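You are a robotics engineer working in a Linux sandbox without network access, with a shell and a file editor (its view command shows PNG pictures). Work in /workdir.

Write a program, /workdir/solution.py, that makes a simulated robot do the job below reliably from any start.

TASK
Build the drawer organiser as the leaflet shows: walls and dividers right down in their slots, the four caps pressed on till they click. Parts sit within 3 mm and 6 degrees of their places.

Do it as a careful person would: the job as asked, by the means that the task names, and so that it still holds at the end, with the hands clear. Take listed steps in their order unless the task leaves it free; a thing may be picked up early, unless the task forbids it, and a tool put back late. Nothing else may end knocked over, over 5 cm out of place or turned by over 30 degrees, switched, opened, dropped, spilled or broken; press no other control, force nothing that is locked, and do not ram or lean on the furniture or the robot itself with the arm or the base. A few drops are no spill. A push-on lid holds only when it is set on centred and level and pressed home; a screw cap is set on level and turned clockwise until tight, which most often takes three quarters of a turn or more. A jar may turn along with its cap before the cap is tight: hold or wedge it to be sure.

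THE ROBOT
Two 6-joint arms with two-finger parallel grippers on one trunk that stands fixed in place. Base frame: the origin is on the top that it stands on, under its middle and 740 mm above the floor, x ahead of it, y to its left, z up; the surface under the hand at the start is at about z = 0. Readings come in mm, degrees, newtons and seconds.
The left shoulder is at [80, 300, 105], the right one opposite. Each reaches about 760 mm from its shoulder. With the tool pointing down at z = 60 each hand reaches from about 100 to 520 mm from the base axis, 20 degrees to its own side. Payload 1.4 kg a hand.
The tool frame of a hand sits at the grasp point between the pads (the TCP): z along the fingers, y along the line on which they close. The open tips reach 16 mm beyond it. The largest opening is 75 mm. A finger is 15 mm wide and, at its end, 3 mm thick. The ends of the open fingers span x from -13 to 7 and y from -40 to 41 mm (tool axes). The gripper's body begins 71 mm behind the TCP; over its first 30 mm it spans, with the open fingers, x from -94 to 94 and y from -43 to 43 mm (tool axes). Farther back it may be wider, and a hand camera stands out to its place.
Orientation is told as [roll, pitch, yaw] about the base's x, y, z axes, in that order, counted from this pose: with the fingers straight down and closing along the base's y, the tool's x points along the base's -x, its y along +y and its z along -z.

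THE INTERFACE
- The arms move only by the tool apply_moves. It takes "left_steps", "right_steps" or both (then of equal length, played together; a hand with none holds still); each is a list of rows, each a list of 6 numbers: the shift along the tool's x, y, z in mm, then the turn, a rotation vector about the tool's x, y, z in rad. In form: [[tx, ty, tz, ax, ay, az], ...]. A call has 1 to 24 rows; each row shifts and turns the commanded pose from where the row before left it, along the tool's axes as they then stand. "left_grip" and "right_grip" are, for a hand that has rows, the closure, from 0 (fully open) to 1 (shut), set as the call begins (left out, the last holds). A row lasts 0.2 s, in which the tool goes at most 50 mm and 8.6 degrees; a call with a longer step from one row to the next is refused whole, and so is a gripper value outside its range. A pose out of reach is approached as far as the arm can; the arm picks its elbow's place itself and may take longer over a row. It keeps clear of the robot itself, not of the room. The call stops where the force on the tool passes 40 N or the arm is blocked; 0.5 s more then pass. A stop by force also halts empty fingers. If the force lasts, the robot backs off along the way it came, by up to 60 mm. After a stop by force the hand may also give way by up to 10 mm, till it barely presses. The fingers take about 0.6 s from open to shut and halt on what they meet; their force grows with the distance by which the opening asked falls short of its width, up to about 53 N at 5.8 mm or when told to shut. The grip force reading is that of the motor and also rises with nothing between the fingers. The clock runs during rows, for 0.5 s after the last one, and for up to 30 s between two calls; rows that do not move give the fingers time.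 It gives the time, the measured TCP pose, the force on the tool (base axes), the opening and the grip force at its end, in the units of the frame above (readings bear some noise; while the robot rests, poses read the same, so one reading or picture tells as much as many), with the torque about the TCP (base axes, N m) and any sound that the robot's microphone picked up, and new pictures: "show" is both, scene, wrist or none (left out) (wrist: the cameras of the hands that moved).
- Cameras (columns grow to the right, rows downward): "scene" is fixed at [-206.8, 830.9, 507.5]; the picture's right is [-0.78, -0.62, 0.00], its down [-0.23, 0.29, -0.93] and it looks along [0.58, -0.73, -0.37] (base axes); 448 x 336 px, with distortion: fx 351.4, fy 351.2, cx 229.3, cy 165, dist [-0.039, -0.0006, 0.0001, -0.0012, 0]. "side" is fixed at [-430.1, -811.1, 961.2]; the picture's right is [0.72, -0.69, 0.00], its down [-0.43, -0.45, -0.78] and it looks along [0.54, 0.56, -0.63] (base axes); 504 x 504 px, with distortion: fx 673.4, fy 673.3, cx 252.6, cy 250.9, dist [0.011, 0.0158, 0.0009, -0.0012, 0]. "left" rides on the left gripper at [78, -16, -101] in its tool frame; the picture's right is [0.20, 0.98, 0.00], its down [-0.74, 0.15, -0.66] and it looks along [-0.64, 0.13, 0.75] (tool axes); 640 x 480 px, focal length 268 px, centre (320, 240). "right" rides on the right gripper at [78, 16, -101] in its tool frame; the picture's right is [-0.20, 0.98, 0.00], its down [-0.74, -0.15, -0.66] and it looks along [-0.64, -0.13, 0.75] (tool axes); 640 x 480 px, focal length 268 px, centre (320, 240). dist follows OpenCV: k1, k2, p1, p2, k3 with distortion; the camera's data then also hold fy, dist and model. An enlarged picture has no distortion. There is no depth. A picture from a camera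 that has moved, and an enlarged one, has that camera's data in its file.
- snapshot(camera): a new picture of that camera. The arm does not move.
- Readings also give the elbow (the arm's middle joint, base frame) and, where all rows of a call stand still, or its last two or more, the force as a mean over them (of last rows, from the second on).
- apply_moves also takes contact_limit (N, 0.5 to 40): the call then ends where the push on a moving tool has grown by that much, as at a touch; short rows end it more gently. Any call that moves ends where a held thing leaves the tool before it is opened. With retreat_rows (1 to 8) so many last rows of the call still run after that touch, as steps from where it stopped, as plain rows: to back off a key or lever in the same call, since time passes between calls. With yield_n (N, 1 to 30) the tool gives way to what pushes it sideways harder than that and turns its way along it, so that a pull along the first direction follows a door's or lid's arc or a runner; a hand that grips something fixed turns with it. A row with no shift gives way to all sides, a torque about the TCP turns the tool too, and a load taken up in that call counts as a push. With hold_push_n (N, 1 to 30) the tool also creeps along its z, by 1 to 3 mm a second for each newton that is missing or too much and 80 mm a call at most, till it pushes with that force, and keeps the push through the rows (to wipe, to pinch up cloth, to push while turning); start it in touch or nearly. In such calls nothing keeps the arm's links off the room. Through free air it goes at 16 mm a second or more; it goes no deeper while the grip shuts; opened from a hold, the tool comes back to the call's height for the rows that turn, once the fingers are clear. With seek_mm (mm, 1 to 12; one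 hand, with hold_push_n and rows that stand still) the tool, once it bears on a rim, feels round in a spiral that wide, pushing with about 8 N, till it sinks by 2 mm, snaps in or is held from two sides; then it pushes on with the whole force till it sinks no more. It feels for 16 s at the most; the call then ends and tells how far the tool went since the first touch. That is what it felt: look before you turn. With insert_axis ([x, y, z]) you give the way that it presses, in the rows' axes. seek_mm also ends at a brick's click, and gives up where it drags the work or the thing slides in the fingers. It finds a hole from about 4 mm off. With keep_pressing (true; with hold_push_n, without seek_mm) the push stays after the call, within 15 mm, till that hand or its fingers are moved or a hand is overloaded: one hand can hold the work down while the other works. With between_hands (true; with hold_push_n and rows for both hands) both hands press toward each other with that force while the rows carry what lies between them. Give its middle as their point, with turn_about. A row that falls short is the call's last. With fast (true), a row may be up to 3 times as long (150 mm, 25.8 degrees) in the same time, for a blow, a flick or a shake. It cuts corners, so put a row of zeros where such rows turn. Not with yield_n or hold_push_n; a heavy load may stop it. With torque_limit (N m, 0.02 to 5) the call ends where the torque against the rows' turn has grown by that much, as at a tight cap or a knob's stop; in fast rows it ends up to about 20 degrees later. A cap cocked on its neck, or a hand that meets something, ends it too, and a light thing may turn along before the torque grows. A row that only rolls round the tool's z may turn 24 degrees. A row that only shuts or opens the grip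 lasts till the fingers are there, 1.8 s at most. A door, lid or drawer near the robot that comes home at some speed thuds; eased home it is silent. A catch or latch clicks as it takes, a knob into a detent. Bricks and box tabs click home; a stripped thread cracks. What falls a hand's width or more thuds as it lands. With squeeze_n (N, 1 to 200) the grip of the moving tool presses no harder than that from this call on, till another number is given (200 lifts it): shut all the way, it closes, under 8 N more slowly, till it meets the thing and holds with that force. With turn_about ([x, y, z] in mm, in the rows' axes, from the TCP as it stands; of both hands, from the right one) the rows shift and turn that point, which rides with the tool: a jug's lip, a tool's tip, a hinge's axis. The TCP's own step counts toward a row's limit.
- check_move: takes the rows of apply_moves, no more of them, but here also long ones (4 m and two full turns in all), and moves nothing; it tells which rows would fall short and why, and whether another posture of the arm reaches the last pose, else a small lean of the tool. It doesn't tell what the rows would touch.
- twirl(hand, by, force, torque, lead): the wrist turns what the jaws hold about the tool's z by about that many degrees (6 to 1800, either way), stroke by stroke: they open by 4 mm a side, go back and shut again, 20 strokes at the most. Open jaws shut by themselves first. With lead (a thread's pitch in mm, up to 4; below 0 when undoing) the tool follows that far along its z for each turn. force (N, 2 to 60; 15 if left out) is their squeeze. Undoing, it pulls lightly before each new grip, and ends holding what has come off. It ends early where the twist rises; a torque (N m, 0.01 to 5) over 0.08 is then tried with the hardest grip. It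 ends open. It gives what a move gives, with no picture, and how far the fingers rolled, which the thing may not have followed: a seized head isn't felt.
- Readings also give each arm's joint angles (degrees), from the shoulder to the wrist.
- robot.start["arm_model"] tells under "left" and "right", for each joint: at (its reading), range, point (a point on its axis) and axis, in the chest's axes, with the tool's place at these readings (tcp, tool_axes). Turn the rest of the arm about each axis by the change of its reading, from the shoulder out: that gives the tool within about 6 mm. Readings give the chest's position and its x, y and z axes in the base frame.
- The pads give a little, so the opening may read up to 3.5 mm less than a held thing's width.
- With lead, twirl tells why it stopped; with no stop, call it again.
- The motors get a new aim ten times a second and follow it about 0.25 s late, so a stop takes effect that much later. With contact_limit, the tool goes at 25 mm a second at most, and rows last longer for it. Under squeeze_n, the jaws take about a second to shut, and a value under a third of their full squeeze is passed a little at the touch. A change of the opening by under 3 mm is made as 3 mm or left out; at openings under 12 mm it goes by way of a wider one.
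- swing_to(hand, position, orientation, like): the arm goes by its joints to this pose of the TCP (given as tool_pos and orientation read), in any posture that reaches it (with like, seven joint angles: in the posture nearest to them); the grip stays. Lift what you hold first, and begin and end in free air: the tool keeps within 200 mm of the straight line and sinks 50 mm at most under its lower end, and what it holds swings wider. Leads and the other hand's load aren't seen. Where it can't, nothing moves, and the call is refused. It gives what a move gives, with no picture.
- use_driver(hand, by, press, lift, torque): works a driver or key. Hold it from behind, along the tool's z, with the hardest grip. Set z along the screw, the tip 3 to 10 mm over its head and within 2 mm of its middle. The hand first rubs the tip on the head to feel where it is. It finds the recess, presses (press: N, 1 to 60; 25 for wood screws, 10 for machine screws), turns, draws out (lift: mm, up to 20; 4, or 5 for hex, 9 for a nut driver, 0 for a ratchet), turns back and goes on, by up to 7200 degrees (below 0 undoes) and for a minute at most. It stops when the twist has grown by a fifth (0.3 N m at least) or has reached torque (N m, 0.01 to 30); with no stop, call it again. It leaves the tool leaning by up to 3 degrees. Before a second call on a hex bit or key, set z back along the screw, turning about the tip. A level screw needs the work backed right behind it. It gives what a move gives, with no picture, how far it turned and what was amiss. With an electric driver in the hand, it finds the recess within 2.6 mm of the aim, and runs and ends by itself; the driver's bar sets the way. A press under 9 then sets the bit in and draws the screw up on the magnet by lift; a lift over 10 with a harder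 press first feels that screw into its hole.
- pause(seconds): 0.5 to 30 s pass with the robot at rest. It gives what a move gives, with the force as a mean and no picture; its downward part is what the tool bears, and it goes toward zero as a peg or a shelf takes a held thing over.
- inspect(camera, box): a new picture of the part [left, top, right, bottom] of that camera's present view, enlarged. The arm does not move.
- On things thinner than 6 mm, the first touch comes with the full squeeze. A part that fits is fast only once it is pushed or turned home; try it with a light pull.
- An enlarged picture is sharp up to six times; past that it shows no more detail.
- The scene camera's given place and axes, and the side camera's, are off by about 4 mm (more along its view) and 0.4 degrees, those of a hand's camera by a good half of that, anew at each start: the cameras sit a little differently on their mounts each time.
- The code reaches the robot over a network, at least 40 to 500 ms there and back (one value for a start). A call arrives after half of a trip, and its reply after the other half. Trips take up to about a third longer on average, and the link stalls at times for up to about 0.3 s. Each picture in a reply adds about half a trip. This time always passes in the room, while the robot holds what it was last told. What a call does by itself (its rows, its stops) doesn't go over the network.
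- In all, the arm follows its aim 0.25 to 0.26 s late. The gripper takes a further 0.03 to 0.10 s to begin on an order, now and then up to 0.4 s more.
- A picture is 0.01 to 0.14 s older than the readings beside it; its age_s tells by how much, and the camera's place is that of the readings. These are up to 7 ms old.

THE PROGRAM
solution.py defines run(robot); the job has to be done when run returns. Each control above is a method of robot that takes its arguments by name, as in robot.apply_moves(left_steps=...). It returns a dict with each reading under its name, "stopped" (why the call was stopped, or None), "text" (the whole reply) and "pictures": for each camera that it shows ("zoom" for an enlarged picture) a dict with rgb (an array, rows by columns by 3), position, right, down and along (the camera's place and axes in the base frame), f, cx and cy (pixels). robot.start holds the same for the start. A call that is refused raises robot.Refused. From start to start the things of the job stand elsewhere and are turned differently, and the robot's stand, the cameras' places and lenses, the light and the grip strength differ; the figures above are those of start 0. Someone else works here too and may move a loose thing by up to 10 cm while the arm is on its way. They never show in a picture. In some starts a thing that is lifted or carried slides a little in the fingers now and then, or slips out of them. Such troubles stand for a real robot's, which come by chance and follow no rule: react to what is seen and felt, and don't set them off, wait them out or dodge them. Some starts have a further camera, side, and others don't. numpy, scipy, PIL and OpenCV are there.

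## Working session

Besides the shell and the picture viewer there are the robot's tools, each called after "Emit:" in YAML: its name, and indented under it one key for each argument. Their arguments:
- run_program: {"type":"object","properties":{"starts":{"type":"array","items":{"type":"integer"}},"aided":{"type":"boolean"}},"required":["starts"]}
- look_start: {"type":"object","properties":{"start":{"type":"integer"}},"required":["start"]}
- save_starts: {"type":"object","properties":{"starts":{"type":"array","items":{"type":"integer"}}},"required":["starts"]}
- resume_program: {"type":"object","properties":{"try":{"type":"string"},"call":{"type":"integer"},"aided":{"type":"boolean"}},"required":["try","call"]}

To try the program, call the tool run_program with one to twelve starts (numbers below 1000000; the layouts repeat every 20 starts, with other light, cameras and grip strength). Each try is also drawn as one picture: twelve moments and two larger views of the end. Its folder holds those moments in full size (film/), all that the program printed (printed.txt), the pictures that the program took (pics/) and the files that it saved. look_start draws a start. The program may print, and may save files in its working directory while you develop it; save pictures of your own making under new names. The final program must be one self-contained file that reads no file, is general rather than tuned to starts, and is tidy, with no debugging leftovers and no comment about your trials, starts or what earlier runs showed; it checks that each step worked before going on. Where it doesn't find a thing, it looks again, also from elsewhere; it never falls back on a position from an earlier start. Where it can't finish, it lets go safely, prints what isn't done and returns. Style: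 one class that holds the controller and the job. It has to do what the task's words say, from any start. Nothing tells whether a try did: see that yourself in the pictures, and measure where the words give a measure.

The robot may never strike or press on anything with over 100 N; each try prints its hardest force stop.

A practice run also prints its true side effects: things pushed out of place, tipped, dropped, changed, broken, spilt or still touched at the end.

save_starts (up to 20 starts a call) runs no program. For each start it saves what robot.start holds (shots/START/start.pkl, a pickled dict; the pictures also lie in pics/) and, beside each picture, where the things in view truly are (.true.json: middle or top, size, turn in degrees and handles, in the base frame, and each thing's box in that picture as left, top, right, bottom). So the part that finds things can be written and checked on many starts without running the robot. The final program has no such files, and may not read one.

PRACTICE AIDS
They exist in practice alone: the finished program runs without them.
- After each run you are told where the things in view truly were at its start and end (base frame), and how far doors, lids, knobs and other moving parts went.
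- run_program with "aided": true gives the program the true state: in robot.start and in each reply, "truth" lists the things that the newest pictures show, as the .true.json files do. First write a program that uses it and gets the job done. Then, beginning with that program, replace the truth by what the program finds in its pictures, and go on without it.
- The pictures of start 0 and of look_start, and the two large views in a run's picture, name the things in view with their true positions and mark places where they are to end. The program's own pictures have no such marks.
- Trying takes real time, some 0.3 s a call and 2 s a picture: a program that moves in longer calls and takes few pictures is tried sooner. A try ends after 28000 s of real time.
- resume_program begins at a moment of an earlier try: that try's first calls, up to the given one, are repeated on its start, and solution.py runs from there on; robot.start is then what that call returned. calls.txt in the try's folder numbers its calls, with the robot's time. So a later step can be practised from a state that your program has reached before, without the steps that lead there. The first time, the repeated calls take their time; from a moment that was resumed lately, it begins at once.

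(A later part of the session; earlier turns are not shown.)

```bash
cd /workdir/dev; cat src/a_geometry.py src/b_shapes.py
```

```text
"""Builds the drawer organiser with two soft arms and their hand cameras.

Lengths are in mm and poses are 4 x 4 matrices; joint angles are in degrees, twists in radians.
The world frame is the base frame with the table top at z = 0.
"""
from itertools import product
from types import SimpleNamespace as Record

import cv2
import numpy as np
from scipy.linalg import block_diag
from scipy.spatial.transform import Rotation

RAD = np.pi / 180
EYE = np.eye(4)


# ---------------------------------------------------------------------------------------------
# Poses (all of these also take stacks)

def pose(rotation=np.eye(3), position=(0, 0, 0)):
    rotation, position = np.asarray(rotation), np.asarray(position)
    out = np.zeros(np.broadcast_shapes(rotation.shape[:-2], position.shape[:-1]) + (4, 4))
    out[..., :3, :3], out[..., :3, 3], out[..., 3, 3] = rotation, position, 1
    return out


def shift(x=0, y=0, z=0):
    return pose(position=np.stack(np.broadcast_arrays(x, y, z), -1))


def turn(axis, degrees):
    angle = np.radians(degrees)
    i, j = {"x": (1, 2), "y": (2, 0), "z": (0, 1)}[axis]
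    out = np.tile(EYE, np.shape(angle) + (1, 1))
    out[..., i, i] = out[..., j, j] = np.cos(angle)
    out[..., j, i], out[..., i, j] = np.sin(angle), -np.sin(angle)
    return out


def inverse(T):
    back = np.swapaxes(T[..., :3, :3], -1, -2)
    return pose(back, -(back @ T[..., :3, 3:])[..., 0])


def carry(T, points):
    return points @ np.swapaxes(T[..., :3, :3], -1, -2) + T[..., None, :3, 3]


def twist(step, centre=np.zeros(3)):
    """The motion that turns by step[3:] about centre and shifts it by step[:3]."""
    step = np.asarray(step, float)
    rotation = Rotation.from_rotvec(step[..., 3:]).as_matrix()
    return pose(rotation, centre + step[..., :3] - (rotation @ centre[..., None])[..., 0])


def untwist(T, centre=np.zeros(3)):
    return np.concatenate([T[..., :3, :3] @ centre + T[..., :3, 3] - centre,
                           Rotation.from_matrix(T[..., :3, :3]).as_rotvec()], -1)


def screws(frame, centre):
    """Columns: the twists about centre for 1 mm along and 1 degree about each axis of frame."""
    axes = frame[:3, :3]
    return np.block([[axes, np.cross(axes.T, centre - frame[:3, 3]).T * RAD],
                     [0 * axes, axes * RAD]])


def angle_between(A, B):
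    cosine = ((A[..., :3, :3] * B[..., :3, :3]).sum((-1, -2)) - 1) / 2
    return np.degrees(np.arccos(np.clip(cosine, -1, 1)))


def norm(vectors):
    return np.sqrt((vectors * vectors).sum(-1))


# ---------------------------------------------------------------------------------------------
# The arm

SIDE = {"left": 1, "right": -1}
DOWN = turn("y", 180)
UPPER_ARM, FOREARM, WRIST, ELBOW_BEND = 264.0, 252.3, 74.0, 13.76
TCP = np.array([44.0, 0, 166.3])
JOINT_AXES = [2, 1, 1, 1, 0, 2]
JOINT_LOW = np.array([-140, -88, 2, -88, -88, -118])
JOINT_HIGH = np.array([140, 118, 175, 88, 88, 118])
STIFFNESS = np.array([80, 80, 80, 10, 10, 10]) * RAD  # N m per degree
FRICTION = .2  # degrees by which a joint trails its command

# One arm's calibration: joint offsets, sag under the hand's weight, backlash, a local rest
# that fades as the joints travel, the camera's mount, and the arm's foot.
OFFSET, SAG, PLAY, LOCAL, MOUNT, FOOT = (slice(i, i + 6) for i in range(0, 36, 6))
ARM_DOUBT = np.array([1.2, .6, .8, 2.5, 2, 3, .01, .5, .4, 1.5, 2.2, .3,
                      .1, .03, .03, .04, .04, .08, .04, .04, .05, .08, .08, .08,
                      1.5, 1.5, 4, .25, .25, .25, 4, 4, 5, .7, .9, .01])
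CAMERA = {hand: pose(Rotation.from_matrix([[.2029 * s, -.7386, -.6429], [.9792, .153 * s, .1332 * s],
                                           [0, -.6566, .7543]]).as_matrix(), (78, -16 * s, -101))
          for hand, s in SIDE.items()}


def links(hand, joints):
    """The frames of the six joints and of the tool."""
    a, b, c, d, e, f = np.moveaxis(np.asarray(joints, float), -1, 0)
    frames = [shift(60, 300 * SIDE[hand], 105) @ turn("z", a)]
    for step in (shift(20) @ turn("y", b), shift(z=UPPER_ARM) @ turn("y", c - ELBOW_BEND),
                 shift(z=FOREARM) @ turn("y", d + ELBOW_BEND - 180),
                 shift(z=-WRIST) @ turn("x", e), turn("z", f), DOWN @ shift(*TCP)):
        frames.append(frames[-1] @ step)
    return frames


def solve_joints(hand, tool):
    """The joint angles that put the tool there; NaN beyond the arm's length."""
    wrist = tool[..., :3, 3] - tool[..., :3, :3] @ TCP - [60, 300 * SIDE[hand], 105]
    swing = np.arctan2(wrist[..., 1], wrist[..., 0])
    rest = turn("z", -swing / RAD) @ tool @ DOWN
    pitch = np.arctan2(rest[..., 0, 2], rest[..., 2, 2])
    lean = np.arcsin(np.clip(-rest[..., 1, 2], -1, 1))
    roll = np.arctan2(rest[..., 1, 0], rest[..., 1, 1])
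    out = norm(wrist[..., :2]) - 20 + WRIST * np.sin(pitch)
    up = wrist[..., 2] + WRIST * np.cos(pitch)
    cosine = (out ** 2 + up ** 2 - UPPER_ARM ** 2 - FOREARM ** 2) / (2 * UPPER_ARM * FOREARM)
    elbow = np.arccos(np.where(np.abs(cosine) < .97, cosine, np.nan))
    shoulder = np.arctan2(out, up) - np.arctan2(FOREARM * np.sin(elbow),
                                                UPPER_ARM + FOREARM * np.cos(elbow))
    joints = np.stack([swing, shoulder, elbow, pitch + np.pi - shoulder - elbow, lean, roll], -1)
    return joints / RAD + [0, 0, ELBOW_BEND, -ELBOW_BEND, 0, 0]


def joint_room(joints):
    return np.nan_to_num(np.minimum(joints - JOINT_LOW, JOINT_HIGH - joints).min(-1), nan=-99)


def jacobian(frames, centre):
    """Columns: the twists about centre for one degree of each joint."""
    return np.array([screws(frame, centre)[:, 3 + axis]
                     for frame, axis in zip(frames, JOINT_AXES)]).T


def weight_levers(hand, joints):
    """How far the hand's weight acts from each joint's axis, in metres."""
    frames = links(hand, joints)
    weight = (frames[-1] @ [-40, 0, -110, 1])[..., :3]
    return np.stack([np.cross(frame[..., :3, axis], frame[..., :3, 3] - weight)[..., 2]
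                     for frame, axis in zip(frames, JOINT_AXES)], -1) / 1000


def tool_reading(reply, hand):
    rotation = Rotation.from_euler("xyz", reply[hand + "_orientation"], degrees=True)
    return pose(rotation.as_matrix(), reply[hand + "_tool_pos"]) @ DOWN


# ---------------------------------------------------------------------------------------------
# Shapes: edges to match in pictures, and boxes that hide things and must not be hit

def square(half_x, half_y, z, x=0, y=0):
    return [(x + a * half_x, y + b * half_y, z) for a, b in ((1, 1), (-1, 1), (-1, -1), (1, -1))]


def loft(*loops):
    """The edges of closed loops and of the bars that join each loop to the next."""
    rims = [(loop[i - 1], loop[i]) for loop in loops for i in range(len(loop))]
    return rims + [bar for a, b in zip(loops, loops[1:]) for bar in zip(a, b)]


def make_shape(edges, boxes, spacing, solids=None, normals=None):
    """solids are fewer boxes, for collisions. A rounded shape, whose edges have normals, is
    matched by its outline alone."""
    points, directions, owners = [], [], []
    for index, (a, b) in enumerate(np.array(edges, float)):
        length = norm(b - a)
        if length > 2.5:
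            count = max(2, round(length / spacing))
            points.append(a + np.outer((np.arange(count) + .75) / (count + .5), b - a))
            directions.append(np.tile((b - a) / length, (count, 1)))
            owners += [index] * count
    boxes = np.array(boxes, float)
    normals = np.zeros((len(edges), 3)) if normals is None else np.array(normals)
    low, high = boxes[:, 0].min(0), boxes[:, 1].max(0)
    return Record(edges=np.array(edges, float), points=np.vstack(points), boxes=boxes,
                  directions=np.vstack(directions), owners=np.array(owners), normals=normals[owners],
                  middle=(low + high) / 2, radius=norm(high - low) / 2, sight=None,
                  solids=boxes if solids is None else np.array(solids, float))


def bottom_shape():
    edges = loft(square(135, 100, 0), square(135, 100, 12))
    for x, y, _ in square(123, 88, 0):
        edges += loft(square(6.3, 6.3, 12, x, y)) * 2
    return make_shape(edges, [[(-135, -100, 0), (135, 100, 12)]], 4)


def post_shape():
    """Grooves face +x and +y; z = 0 is the shoulder over the peg."""
    g = 3.3
    outline = [(-12, -12), (12, -12), (12, -g), (6, -g), (6, g), (12, g),
               (12, 12), (g, 12), (g, 6), (-g, 6), (-g, 12), (-12, 12)]
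    edges = (loft(*([(x, y, z) for x, y in outline] for z in (0, 55))) + loft(square(4.2, 4.2, 55))
             + loft(square(6, 6, 0), square(6, 6, -7.5), square(4.5, 4.5, -9)))
    return make_shape(edges, [[(-12, -12, 0), (12, -g, 55)], [(-12, -12, 0), (-g, 12, 55)],
                              [(g, g, 0), (12, 12, 55)], [(-6, -6, -7.5), (6, 6, 55)],
                              [(-4.5, -4.5, -9), (4.5, 4.5, 0)]], 2.5,
                      [[(-12, -12, 0), (12, 12, 55)], [(-6, -6, -9), (6, 6, 0)]])


def cap_shape(r=1.4, tip=3.1, taper=1.5):
    edges = loft(square(4, 4, 0), square(4, 4, taper - 8), square(tip, tip, -8))
    normals = [np.zeros(3)] * len(edges)
    for a, b in np.array(loft(square(12 - r, 12 - r, r), square(12 - r, 12 - r, 9 - r))):
        first, second = (np.sign(a - [0, 0, 4.5]) * np.eye(3))[a == b]
        for angle in np.radians([9, 33, 57, 81]):
            normals.append(np.cos(angle) * first + np.sin(angle) * second)
            edges.append((a + (r - .15) * normals[-1], b + (r - .15) * normals[-1]))
    return make_shape(edges, [[(-11.4, -11.4, .6), (11.4, 11.4, 8.4)], [(-4, -4, taper - 8), (4, 4, 1)],
                              [(-tip, -tip, -8), (tip, tip, 0)]], 3,
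                      [[(-12, -12, 0), (12, 12, 9)], [(-4, -4, -8), (4, 4, 0)]], normals)


def panel_shape(length, foot, top_notches=(), low_notches=()):
    """A 6 mm board along x with eased edges; its lower half is foot long."""
    def notch(x, z, way):
        return [(x + a * way, z - b * way) for a, b in
                ((4.9, 0), (3.4, 1.5), (3.4, 27.5), (-3.4, 27.5), (-3.4, 1.5), (-4.9, 0))]

    def half(end, notches):
        stops = [-end, *(x + side for x in notches for side in (-3.4, 3.4)), end]
        return zip(stops[::2], stops[1::2])

    face, end = 2.88, [(foot / 2 - 1.5, 0), (foot / 2, 1.5)]
    end += [(foot / 2, 27.5), (length / 2, 27.5)] * (length > foot) + [(length / 2, 55)]
    outline = ([p for x in low_notches for p in notch(x, 0, -1)] + end
               + [p for x in top_notches[::-1] for p in notch(x, 55, 1)]
               + [(-x, z) for x, z in end[::-1]])
    boxes = ([[(a, -face, 0), (b, face, 28)] for a, b in half(foot / 2, low_notches)]
             + [[(a, -face, 27.5), (b, face, 55)] for a, b in half(length / 2, top_notches)])
    return make_shape(loft(*([(x, y, z) for x, z in outline] for y in (-face, face))), boxes, 4,
                      [[(-length / 2, -3, 0), (length / 2, 3, 55)]])


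def joined(pieces):
    """One shape from (shape, pose) pairs that are square to each other."""
    edges = np.vstack([carry(T, shape.edges) for shape, T in pieces])
    boxes = np.vstack([np.sort(carry(T, shape.boxes), 1) for shape, T in pieces])
    solids = np.vstack([np.sort(carry(T, shape.solids), 1) for shape, T in pieces])
    return make_shape(edges, boxes, 4, solids)


def block_shape(*boxes):
    edges = [edge for (a, b, c), (d, e, f) in boxes for edge in loft(
        *(square((d - a) / 2, (e - b) / 2, z, (a + d) / 2, (b + e) / 2) for z in (c, f)))]
    return make_shape(edges, boxes, 5)


def rack_shape(half_width, front, back, rows, holders, strips=()):
    """A board with pairs of holders for rows of panels, and strips for posts and caps."""
    return block_shape([(-half_width, front, 0), (half_width, back, 9)],
                       *([(x - 8, y + side - 3.5, 9), (x + 8, y + side + 3.5, 21)]
                         for x in (-holders, holders) for y in rows for side in (-7, 7)),
                       *([(-112, y - 13, 9), (112, y + 13, 18)] for y in strips))


def blocked(origins, targets, boxes):
    """Whether one of the boxes lies between each origin and its target."""
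    way = targets - origins
    scale = 1 / np.where(np.abs(way) < 1e-9, 1e-9, way)[..., None, :]
    a = (boxes[:, 0] + .1 - origins[..., None, :]) * scale
    b = (boxes[:, 1] - .1 - origins[..., None, :]) * scale
    enter, leave = np.minimum(a, b).max(-1), np.maximum(a, b).min(-1)
    return ((enter < leave) & (enter < 1) & (leave > 0)).any(-1)


def in_sight(shape, index, eyes):
    """Whether these edge points show from the eyes, given in the shape's frame."""
    rays = shape.points[index] - eyes
    facing, along = (np.abs((rays * axis[index]).sum(-1)) / norm(rays)
                     for axis in (shape.normals, shape.directions))
    return ((facing < .21) & (along < .97)
            & ~blocked(eyes, eyes + rays * (2 if shape.normals.any() else 1), shape.boxes))


def sphere_points(count):
    z = 1 - (2 * np.arange(count) + 1) / count
    angle = np.arange(count) * np.pi * (3 - 5 ** .5)
    return np.c_[np.sqrt(1 - z * z) * np.cos(angle), np.sqrt(1 - z * z) * np.sin(angle), z]


COMPASS = sphere_points(300)


def sight_table(shape):
    """A thinned set of the shape's edge points, and which of them show from each COMPASS way."""
    if shape.sight is None:
        pick = np.random.default_rng(0).permutation(len(shape.points))[:400 if shape.normals.any() else 240]
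        eyes = shape.middle + COMPASS * max(250, 2 * shape.radius)
        shows = in_sight(shape, pick, eyes[:, None])
        shape.sight = np.float32(shape.points[pick]), np.float32(shape.directions[pick]), shows
    return shape.sight


BAYS = (-70.2, -16, 45.8)
SHAPES = {"bottom": bottom_shape(), "post": post_shape(), "cap": cap_shape(),
          "long wall": panel_shape(233, 233, BAYS), "short wall": panel_shape(163, 163, (0,)),
          "long divider": panel_shape(252, 239, BAYS),
          "cross divider": panel_shape(182, 169, (), (0,))}

# The two racks, each with the panels that it is loaded with.
RACKS = [(rack_shape(132, -78, 211, (-46, 0, 46), 102, (111, 176)),
          [(kind, shift(0, y, 9.3)) for kind, y in zip(2 * ["long wall"] + ["long divider"], (-46, 0, 46))]),
         (rack_shape(114, -119, 119, (-96, -48, 0, 48, 96), 57),
          [(kind, shift(0, y, 9.3)) for kind, y in zip(2 * ["short wall"] + 3 * ["cross divider"],
                                                       (96, 48, 0, -48, -96))])]

# The leaflet's leaning face, and the stand as a whole; both from the middle of its foot.
SHEET = make_shape(loft([(x, y * .4695, y * .883) for x, y, _ in square(212.5, 152.5, 0, 0, 152.5)]),
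                   [[(-212, 0, 0), (212, 1, 1)]], 8)
STAND = block_shape(*([(-215, y * .4695 - 3, 0), (215, 200, y * .883 + 10)] for y in range(0, 305, 12)))

# Each kind's places in the bottom's frame, and the turns that leave it as it is.
CORNERS = [shift(x, y, 12) @ turn("z", 180 + 90 * i) for i, (x, y, _) in enumerate(square(123, 88, 0))]
PLACES = {"post": CORNERS,
          "long wall": [shift(0, y, 12) for y in (-88, 88)],
          "short wall": [shift(x, 0, 12) @ turn("z", 90) for x in (-123, 123)],
          "long divider": [shift(0, 0, 12)],
          "cross divider": [shift(x, 0, 12) @ turn("z", 90) for x in BAYS],
          "cap": [shift(z=55) @ corner for corner in CORNERS]}
ALIKE = {kind: turn("z", np.arange(0, 360, step)) for kind, step in (
    ("post", 360), ("long wall", 360), ("short wall", 180), ("long divider", 360),
    ("cross divider", 180), ("cap", 90))}
STEPS = (("post",), ("long wall", "short wall"), ("long divider",), ("cross divider",), ("cap",))

# The heights over its seat at which a part has to find a mouth, and its lowest points.
MOUTHS = {"post": (9,), "cap": (8,), "long wall": (55,), "short wall": (55,),
          "long divider": (55, 27.5), "cross divider": (55, 27.5)}
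FEET = {kind: np.array([(0, 0, -MOUTHS[kind][0])] if kind in ("post", "cap") else
                       [(x, 0, 0) for x in SHAPES[kind].solids[0, :, 0]]) for kind in PLACES}
```

```bash
cd /workdir/dev; cat src/c_vision.py src/c_z_find.py
```

```text
# ---------------------------------------------------------------------------------------------
# Matching shapes to pictures

FINGER_HULL = np.array([(x, thickness * outer, z) for outer in (0, 1) for x, z, thickness in (
    (5.5, 16, 3), (-7, 16, 3), (6.5, -10, 8), (-31, -10, 8), (-45, -25, 13), (6.5, -52, 24),
    (-70, -52, 24), (6.5, -68, 27))])


def make_view(picture, camera, hand, opening, tint=None):
    """A hand camera's picture. free masks the gripper out; between does so for what it holds.
    tint is the table's chroma in this camera."""
    image = cv2.GaussianBlur(np.float32(picture["rgb"]), (0, 0), .8)
    view = Record(image=image, focal=picture["f"], pose=CAMERA[hand], hand=hand, distances=None, tint=tint,
                  centre=np.array([picture["cx"], picture["cy"]]) - .5,
                  free=np.zeros(image.shape[:2], np.uint8))
    zoom = view.focal / 268
    view.free[2:-2, 2:-2] = 1
    near, far = (project(view, (FINGER_HULL + [0, opening / 2, 0]) * [1, side * SIDE[hand], 1])[0]
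                 for side in (-1, 1))
    body = np.array(square(225, 100, 0, 0, 200))[:, :2] * zoom + view.centre
    for outline in (body, near, far):
        view.between = view.free.copy()
        hull = cv2.convexHull(np.int32(outline))
        cv2.fillPoly(view.free, [hull], 0)
        cv2.polylines(view.free, [hull], True, 0, int(4 + 6 * zoom))
    view.pose = camera
    return view


def of_held(view):
    return Record(**{**vars(view), "free": view.between, "distances": None})


def project(view, points):
    local = (points - view.pose[:3, 3]) @ view.pose[:3, :3]
    depth = np.maximum(local[..., 2], 1)
    return local[..., :2] / depth[..., None] * view.focal + view.centre, depth


def on_level(view, pixels, z):
    """Where the rays through these pixels meet the level z."""
    flat = (np.asarray(pixels, float) - view.centre) / view.focal
    rays = np.concatenate([flat, np.ones_like(flat[..., :1])], -1) @ view.pose[:3, :3].T
    return view.pose[:3, 3] + rays * (z - view.pose[2, 3]) / np.minimum(rays[..., 2:], -1e-3)


def pixel_index(view, columns, rows):
    height, width = view.free.shape
    return (np.clip(rows + .5, 0, height - 1).astype(np.int32) * width
            + np.clip(columns + .5, 0, width - 1).astype(np.int32))


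def look_up(view, layer, points):
    pixels = project(view, points)[0]
    return layer.ravel()[pixel_index(view, pixels[..., 0], pixels[..., 1])]


def edge_distances(view):
    """For eight directions, each pixel's distance to the next edge that runs that way."""
    if view.distances is None:
        dx, dy = (cv2.Sobel(view.image, cv2.CV_32F, *order) / 8 for order in ((1, 0), (0, 1)))
        xx, xy, yy = (cv2.GaussianBlur((a * b).sum(2), (0, 0), .7)
                      for a, b in ((dx, dx), (dx, dy), (dy, dy)))
        across, size = np.arctan2(2 * xy, xx - yy) / 2, np.hypot(2 * xy, xx - yy) ** .5
        crest = cv2.Canny(np.int16(100 * size * np.cos(across)), np.int16(100 * size * np.sin(across)),
                          1, 1, L2gradient=True) > 0
        contrast = size / (view.image.mean(2) + 30)
        crest &= (contrast > max(.015, 2.5 * np.median(contrast))) & (view.free > 0)
        way = across / np.pi * 8 + 4
        view.distances = np.stack([np.uint8(np.minimum(255, 4 * cv2.distanceTransform(
            np.uint8(~(crest & (np.abs((way - k + 4) % 8 - 4) < 1))), cv2.DIST_L2, 3)))
            for k in range(8)]).ravel()
    return view.distances


def support(views, shape, poses, slack):
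    """For each pose, the share of the shape's edges that lie within about slack mm of an edge."""
    points, directions, shows = sight_table(shape)
    hits = count = 0
    for view in views:
        local = np.float32(inverse(view.pose) @ poses)
        eye = inverse(local)[:, :3, 3] - shape.middle
        seen = shows[(eye @ COMPASS.T).argmax(1)]
        which, point = np.nonzero(seen)
        x, y, z = ((local[:, k, :3] @ points.T + local[:, k, 3:])[seen] for k in range(3))
        dx, dy, dz = ((local[:, k, :3] @ directions.T)[seen] for k in range(3))
        z = np.maximum(z, 1)
        x, y, focal = x / z, y / z, float(view.focal)
        way = np.rint(np.arctan2(dy - y * dz, dx - x * dz) * (8 / np.pi)).astype(np.int32) & 7
        index = pixel_index(view, x * focal + float(view.centre[0]), y * focal + float(view.centre[1]))
        miss = edge_distances(view)[way * view.free.size + index] / np.maximum(5, 4 * slack * focal / z)
        free = view.free.ravel()[index]
        hits = hits + np.bincount(which, free / (1 + miss * miss), len(poses))
        count = count + np.bincount(which, .15 + .85 * free, len(poses))
    return hits / count


def climb(score, poses, middle, spread, slack, keep=12, brood=60, rounds=6):
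    """Improves the best poses by random steps that shrink; returns them, best first."""
    random = np.random.default_rng(0)
    poses = poses[np.argsort(-score(poses, slack))[:keep]]
    for shrink in .62 ** np.arange(rounds):
        steps = random.normal(size=(len(poses), brood, spread.shape[1])) @ spread.T * shrink
        steps[:, 0] = 0
        centres = pose(position=carry(poses, middle[None]))
        trials = (centres @ twist(steps.reshape(-1, 6)).reshape(-1, brood, 4, 4)
                  @ inverse(centres) @ poses[:, None])
        scores = score(trials.reshape(-1, 4, 4), slack * shrink).reshape(-1, brood)
        poses, scores = trials[np.arange(len(poses)), scores.argmax(1)], scores.max(1)
    order = np.argsort(-scores)
    return poses[order], scores[order]


def visible_edges(view, shape, T, others=()):
    """Indices of the shape's edge points that the view shows."""
    points = carry(T, shape.points)
    index = np.flatnonzero(look_up(view, view.free, points))
    eye = view.pose[None, :3, 3]
    index = index[in_sight(shape, index, carry(inverse(T), eye))]
    for other, where in others:
        back = inverse(where)
        index = index[~blocked(carry(back, eye), carry(back, points[index]), other.boxes)]
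    return index


def edge_offsets(view, pixels, normals, reach):
    """Looks along each normal for edges; returns their offsets and how clear they are."""
    steps = np.arange(-reach - 2, reach + 3)
    along = np.c_[normals[:, 1], -normals[:, 0]][:, None, None] * np.arange(-2, 3)[:, None]
    grid = np.float32(pixels[:, None, None] + steps[:, None, None] * normals[:, None, None] + along)
    patch = cv2.remap(view.image, grid.reshape(len(pixels), -1, 2), None, cv2.INTER_LINEAR,
                      borderMode=cv2.BORDER_REPLICATE).reshape(len(pixels), -1, 5, 3)
    profile = patch.mean(2)
    slope = norm(profile[:, 2:] - profile[:, :-2]) / 2
    before, here, after = slope[:, :-2], slope[:, 1:-1], slope[:, 2:]
    peak = np.clip((before - after) / (2 * np.minimum(before - 2 * here + after, -1e-6)), -.5, .5)
    slant = norm(patch[:, 2:-2, 4] - patch[:, 2:-2, 0]) / 4
    contrast = np.maximum(here - 1.5 * slant, 0) / (profile[:, 2:-2].mean(2) + 30)
    clear = contrast ** 2 / (contrast ** 2 + .02 ** 2)
    return steps[2:-2] + peak, np.where((here > before) & (here >= after), clear, 0)


def refine(views, shape, T, spread, others=(), reaches=(6, 4, 3, 2, 2)):
    """Fits the pose to the edges; spread's columns are the expected twists about its middle."""
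    start, middle = T, carry(T, shape.middle[None])[0]
    state = np.zeros(spread.shape[1])
    shown = [(view, visible_edges(view, shape, T, others)) for view in views]
    for reach in reaches:
        information, pull, hits, count = np.zeros((6, 6)), np.zeros(6), 0, 0
        for view, index in shown:
            if len(index) < 3:
                continue
            points = carry(T, shape.points[index])
            pixels, depth = project(view, points)
            along = project(view, points + .1 * shape.directions[index] @ T[:3, :3].T)[0] - pixels
            normals = np.c_[-along[:, 1], along[:, 0]] / (norm(along)[:, None] + 1e-9)
            offsets, weights = edge_offsets(view, pixels, normals, reach)
            near = 1 / (1 + (offsets / (.35 * reach)) ** 2)
            best = np.arange(len(index)), (weights * near).argmax(1)
            offsets, weights, near = offsets[best], weights[best], near[best]
            planes = np.c_[normals * view.focal, -(normals * (pixels - view.centre)).sum(1)]
            rows = planes @ view.pose[:3, :3].T / depth[:, None]
            rows = np.c_[rows, np.cross(points - middle - spread[:3] @ state, rows)]
            # The points of one edge share an error of about 0.1 mm.
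            trust, owners = weights * near ** 2, shape.owners[index]
            trust /= 1 + np.bincount(owners, trust)[owners] * (.1 * view.focal / depth) ** 2
            information += rows.T @ (rows * trust[:, None])
            pull += rows.T @ (trust * offsets)
            hits += (weights * (np.abs(offsets) < 1.2)).sum()
            count += len(index)
        state += np.linalg.solve(spread.T @ information @ spread + np.eye(len(state)),
                                 spread.T @ pull - state)
        T = twist(spread @ state, middle) @ start
    return Record(pose=T, quality=hits / max(count, 1), count=count, information=information,
                  strain=norm(state))


def locate(views, shape, T, spread, others=()):
    """Like refine, after a search over all of the spread."""
    middle = carry(T, shape.middle[None])[0]
    size = norm(norm(spread[:3])) + .6 * shape.radius * norm(norm(spread[3:]))
    steps = np.random.default_rng(0).normal(size=(int(np.clip(300 * size, 300, 4000)), spread.shape[1]))
    poses, _ = climb(lambda poses, slack: support(views, shape, poses, slack),
                     twist(steps @ spread.T, middle) @ T, shape.middle, spread / 2, size / 4,
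                     rounds=5 if size < 6 else 8)
    fits = [refine(views, shape, start, spread, others) for start in (T, poses[0])]
    return max(fits, key=lambda fit: fit.quality)


def doubts(x, y, z, roll, pitch, yaw, frame=EYE):
    """A spread from the doubts, in mm and degrees, along and about the axes of frame."""
    return block_diag(frame[:3, :3], frame[:3, :3] * RAD) * [x, y, z, roll, pitch, yaw]


def chroma(view):
    """Log brightness, blueness and greenness."""
    red, green, blue = np.moveaxis(np.log(view.image + 8), 2, 0)
    return np.dstack([green, blue - red, 2 * green - red - blue])


def goldness(view):
    _, blue, green = np.moveaxis(chroma(view) - view.tint, 2, 0)
    gold = np.float32(np.clip((green - blue / 2 - .15) / .45, 0, 1))
    return cv2.morphologyEx(gold, cv2.MORPH_CLOSE, cv2.getStructuringElement(cv2.MORPH_ELLIPSE, (7, 7)))


def showing(view, kind):
    """The view in which this kind is matched: caps are glossy, so only their colour is used."""
    if kind != "cap":
        return view
    return Record(**{**vars(view), "image": np.dstack([100 + 20 * goldness(view)] * 3), "distances": None})


def cover(views, layers, points, poses):
    """For each pose, the mean of the views' layers where the points fall."""
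    points = carry(np.float32(poses), np.float32(points))
    return np.mean([look_up(view, layer, points).mean(-1) for view, layer in zip(views, layers)], 0)


def soften(view, mask, blur):
    """The mask as a smooth layer that is undecided where the view shows nothing."""
    return cv2.GaussianBlur(np.float32(np.where(view.free, mask, .5)), (0, 0), blur)



# ---------------------------------------------------------------------------------------------
# Finding things

TABLE = np.array([(90, -620), (680, 620)])


def on_table(count, random):
    """Random upright poses all over the table."""
    return shift(*random.uniform(*TABLE, (count, 2)).T) @ turn("z", random.uniform(-180, 180, count))


def in_batches(score, poses, *arguments):
    return np.concatenate([score(poses[i:i + 4000], *arguments) for i in range(0, len(poses), 4000)])


def panel_colour(view):
    """Where the view shows wood that is darker and warmer than the table's."""
    bright, blue, _ = np.moveaxis(chroma(view) - view.tint, 2, 0)
    return (blue < -.13) | ((bright < -.45) & (blue < .1))


def find_rack(views, rack, load, random):
    """The fit of a loaded rack, wherever it stands."""
    shape = joined([(rack, EYE)] + [(SHAPES[kind], T) for kind, T in load])
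    tops = shape.points[shape.points[:, 2] > 60]
    tops = tops[random.choice(len(tops), 50)] - [0, 0, 4]
    layers = [soften(view, panel_colour(view), 3) for view in views]
    poses = on_table(80000, random)
    colour = in_batches(lambda poses: cover(views, layers, tops, poses), poses)
    poses, _ = climb(lambda poses, slack: support(views, shape, poses, slack),
                     poses[np.argsort(-colour)[:4000]], shape.middle, doubts(12, 12, 0, 0, 0, 3), 6, 24, 40)
    moves = np.array([shift(x, y) @ turn("z", yaw) for x, y, yaw in product(
        (-30, 0, 30), (-94, -47, 0, 47, 94), (0, 180))])
    poses, _ = climb(lambda poses, slack: support(views, shape, poses, slack), poses[0] @ moves,
                     shape.middle, doubts(8, 2, 0, 0, 0, .5, poses[0]), 4, 30, 30)
    # Walls are yellower than dividers, which tells which way round the second rack stands.
    tones = [soften(view, .5 + (chroma(view) - view.tint)[..., 2], 1) for view in views]
    first, last = (cover(views, tones, np.linspace((-70, 0, 50), (70, 0, 50), 20), poses[:1] @ T)[0]
                   for _, T in (load[0], load[-1]))
    flip = turn("z", 180 * (first < last and load[0][0] == "short wall"))
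    return refine(views, shape, poses[0] @ flip, doubts(2, 2, .5, .2, .2, .5))


def find_leaflet(views, random):
    """The pose of the leaflet's stand, or None."""
    def paper(view):
        bright, blue, _ = np.moveaxis(chroma(view) - view.tint, 2, 0)
        return cv2.blur(np.float32((blue > .17) & (bright > -.12)), (9, 9)) > .25

    layers = [soften(view, paper(view), 4) for view in views]
    middle = SHEET.points.mean(0)
    inside, outside = (middle + (SHEET.points[::3] - middle) * scale for scale in (.92, 1.1))

    def score(poses, _=0):
        return cover(views, layers, inside, poses) - cover(views, layers, outside, poses)

    poses = shift(60) @ on_table(20000, random)
    poses, scores = climb(score, poses[np.argsort(-in_batches(score, poses))[:20]], middle,
                          doubts(25, 25, 0, 0, 0, 8), 0)
    if scores[0] > .1:
        return locate(views, SHEET, poses[0], doubts(15, 5, .5, .2, .2, 2, poses[0])).pose
    return None


def own_colour(view, kind):
    """Where the view shows the colour of a post or of a cap."""
    if kind == "cap":
        return goldness(view) > .6
    bright, blue, _ = np.moveaxis(chroma(view) - view.tint, 2, 0)
    return (bright < -.4) & (blue - .4 * bright > .36) & (blue > -.12)


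def find_spots(views, kind, known):
    """Where the views agree on this kind's colour outside the known (shape, pose) pairs."""
    heights = (8, 16, 26, 38, 50) if kind == "post" else (5, 12, 18, 24)
    grid = np.float32(np.stack(np.meshgrid(*(np.arange(*ends, 5) for ends in TABLE.T), heights), -1))
    points = grid.reshape(-1, 3)
    votes, voters = np.zeros((2, len(points)))
    for view in views:
        layer = cv2.blur(np.float32(own_colour(view, kind)), (5, 5))
        free = look_up(view, view.free, points)
        votes, voters = votes + free * look_up(view, layer, points), voters + free
    index = np.flatnonzero((votes > 1.2) & (votes > .3 * voters))
    index = index[clearance(make_room([*known, (ROBOT, EYE)]), pose(position=points[index]),
                            np.zeros((1, 4)), False) > 0]
    points, voters = points[index], voters[index]
    for view in views:
        hidden = np.any([blocked(carry(inverse(T), view.pose[None, :3, 3]), carry(inverse(T), points),
                                 shape.solids) for shape, T in known], 0)
        voters -= hidden * look_up(view, view.free, points)
    share = np.minimum(votes[index], voters) / (voters + .5)
    spots = []
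    while len(points) and len(spots) < 12:
        near = norm(points[:, None] - points) < 12 if len(points) < 3000 else np.eye(len(points), dtype=bool)
        best = (near @ (share ** 4)).argmax()
        if share[near[best]].max() < .5:
            break
        spots.append((np.average(points[near[best]], 0, share[near[best]] ** 4), (near @ share ** 4)[best]))
        keep = norm(points - spots[-1][0]) > (30 if kind == "post" else 20)
        points, share = points[keep], share[keep]
    return spots


def likeness(views, kind):
    """A score for poses of a post or cap, from its edges and from its colour."""
    shape, shown = SHAPES[kind], [showing(view, kind) for view in views]
    layers = [soften(view, own_colour(view, kind), 1.5) for view in views]
    low, high = shape.solids[0]
    body = np.array(list(product(*np.linspace(low + 2, high - 2, 3).T)) + [(0, 0, -5)] * 3)

    def score(poses, slack):
        return (support(shown, shape, poses, slack)
                * np.maximum(cover(views, layers, body, poses) - .3, .01))
    return score


def find_small(views, kind, centre, doubt, others, random):
    """The fit of a post or cap that lies anyhow within about doubt of centre."""
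    shape = SHAPES[kind]
    faces = np.array([EYE, EYE, turn("x", 90), turn("x", 180)])[random.integers(4, size=2000)]
    turns = np.vstack([turn("z", random.uniform(0, 360, 2000)) @ faces,
                       pose(Rotation.random(2000, random_state=0).as_matrix())])
    poses = (pose(position=centre + random.normal(size=(4000, 3)) * doubt) @ turns
             @ shift(*-shape.middle))
    score = likeness(views, kind)
    poses, _ = climb(score, poses, shape.middle, doubts(3, 3, 3, 10, 10, 10), 4, 16, 50, 7)
    body = shape.solids[0].mean(0)
    ways = np.array([shift(*body) @ turn("x", over) @ turn("z", yaw) @ shift(0, 0, slide) @ shift(*-body)
                     for over, yaw, slide in product((0, 180), (0, 90, 180, 270), (-4, 0, 4))])
    poses, _ = climb(score, poses[0] @ ways, shape.middle, doubts(1, 1, 1, 2, 2, 2), 1.5, 24, 25, 5)
    return settle_grooves([showing(view, kind) for view in views], kind, poses[0], others)


def settle_grooves(views, kind, T, others):
    """Refines the pose, and turns a post about its axis to where its grooves fit best."""
    fit = refine(views, SHAPES[kind], T, doubts(1.5, 1.5, 1.5, 2, 2, 2), others)
    if kind == "cap":
        return fit
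    fits = [refine(views, SHAPES[kind], fit.pose @ turn("z", yaw), doubts(.3, .3, .3, .5, .5, .5), others, (3, 2))
            for yaw in (0, 90, 180, 270)]
    fits.sort(key=lambda fit: -fit.count * (fit.quality - .3))
    fits[0].margin = fits[0].count * (fits[0].quality - .3) - fits[1].count * (fits[1].quality - .3)
    return fits[0]
```

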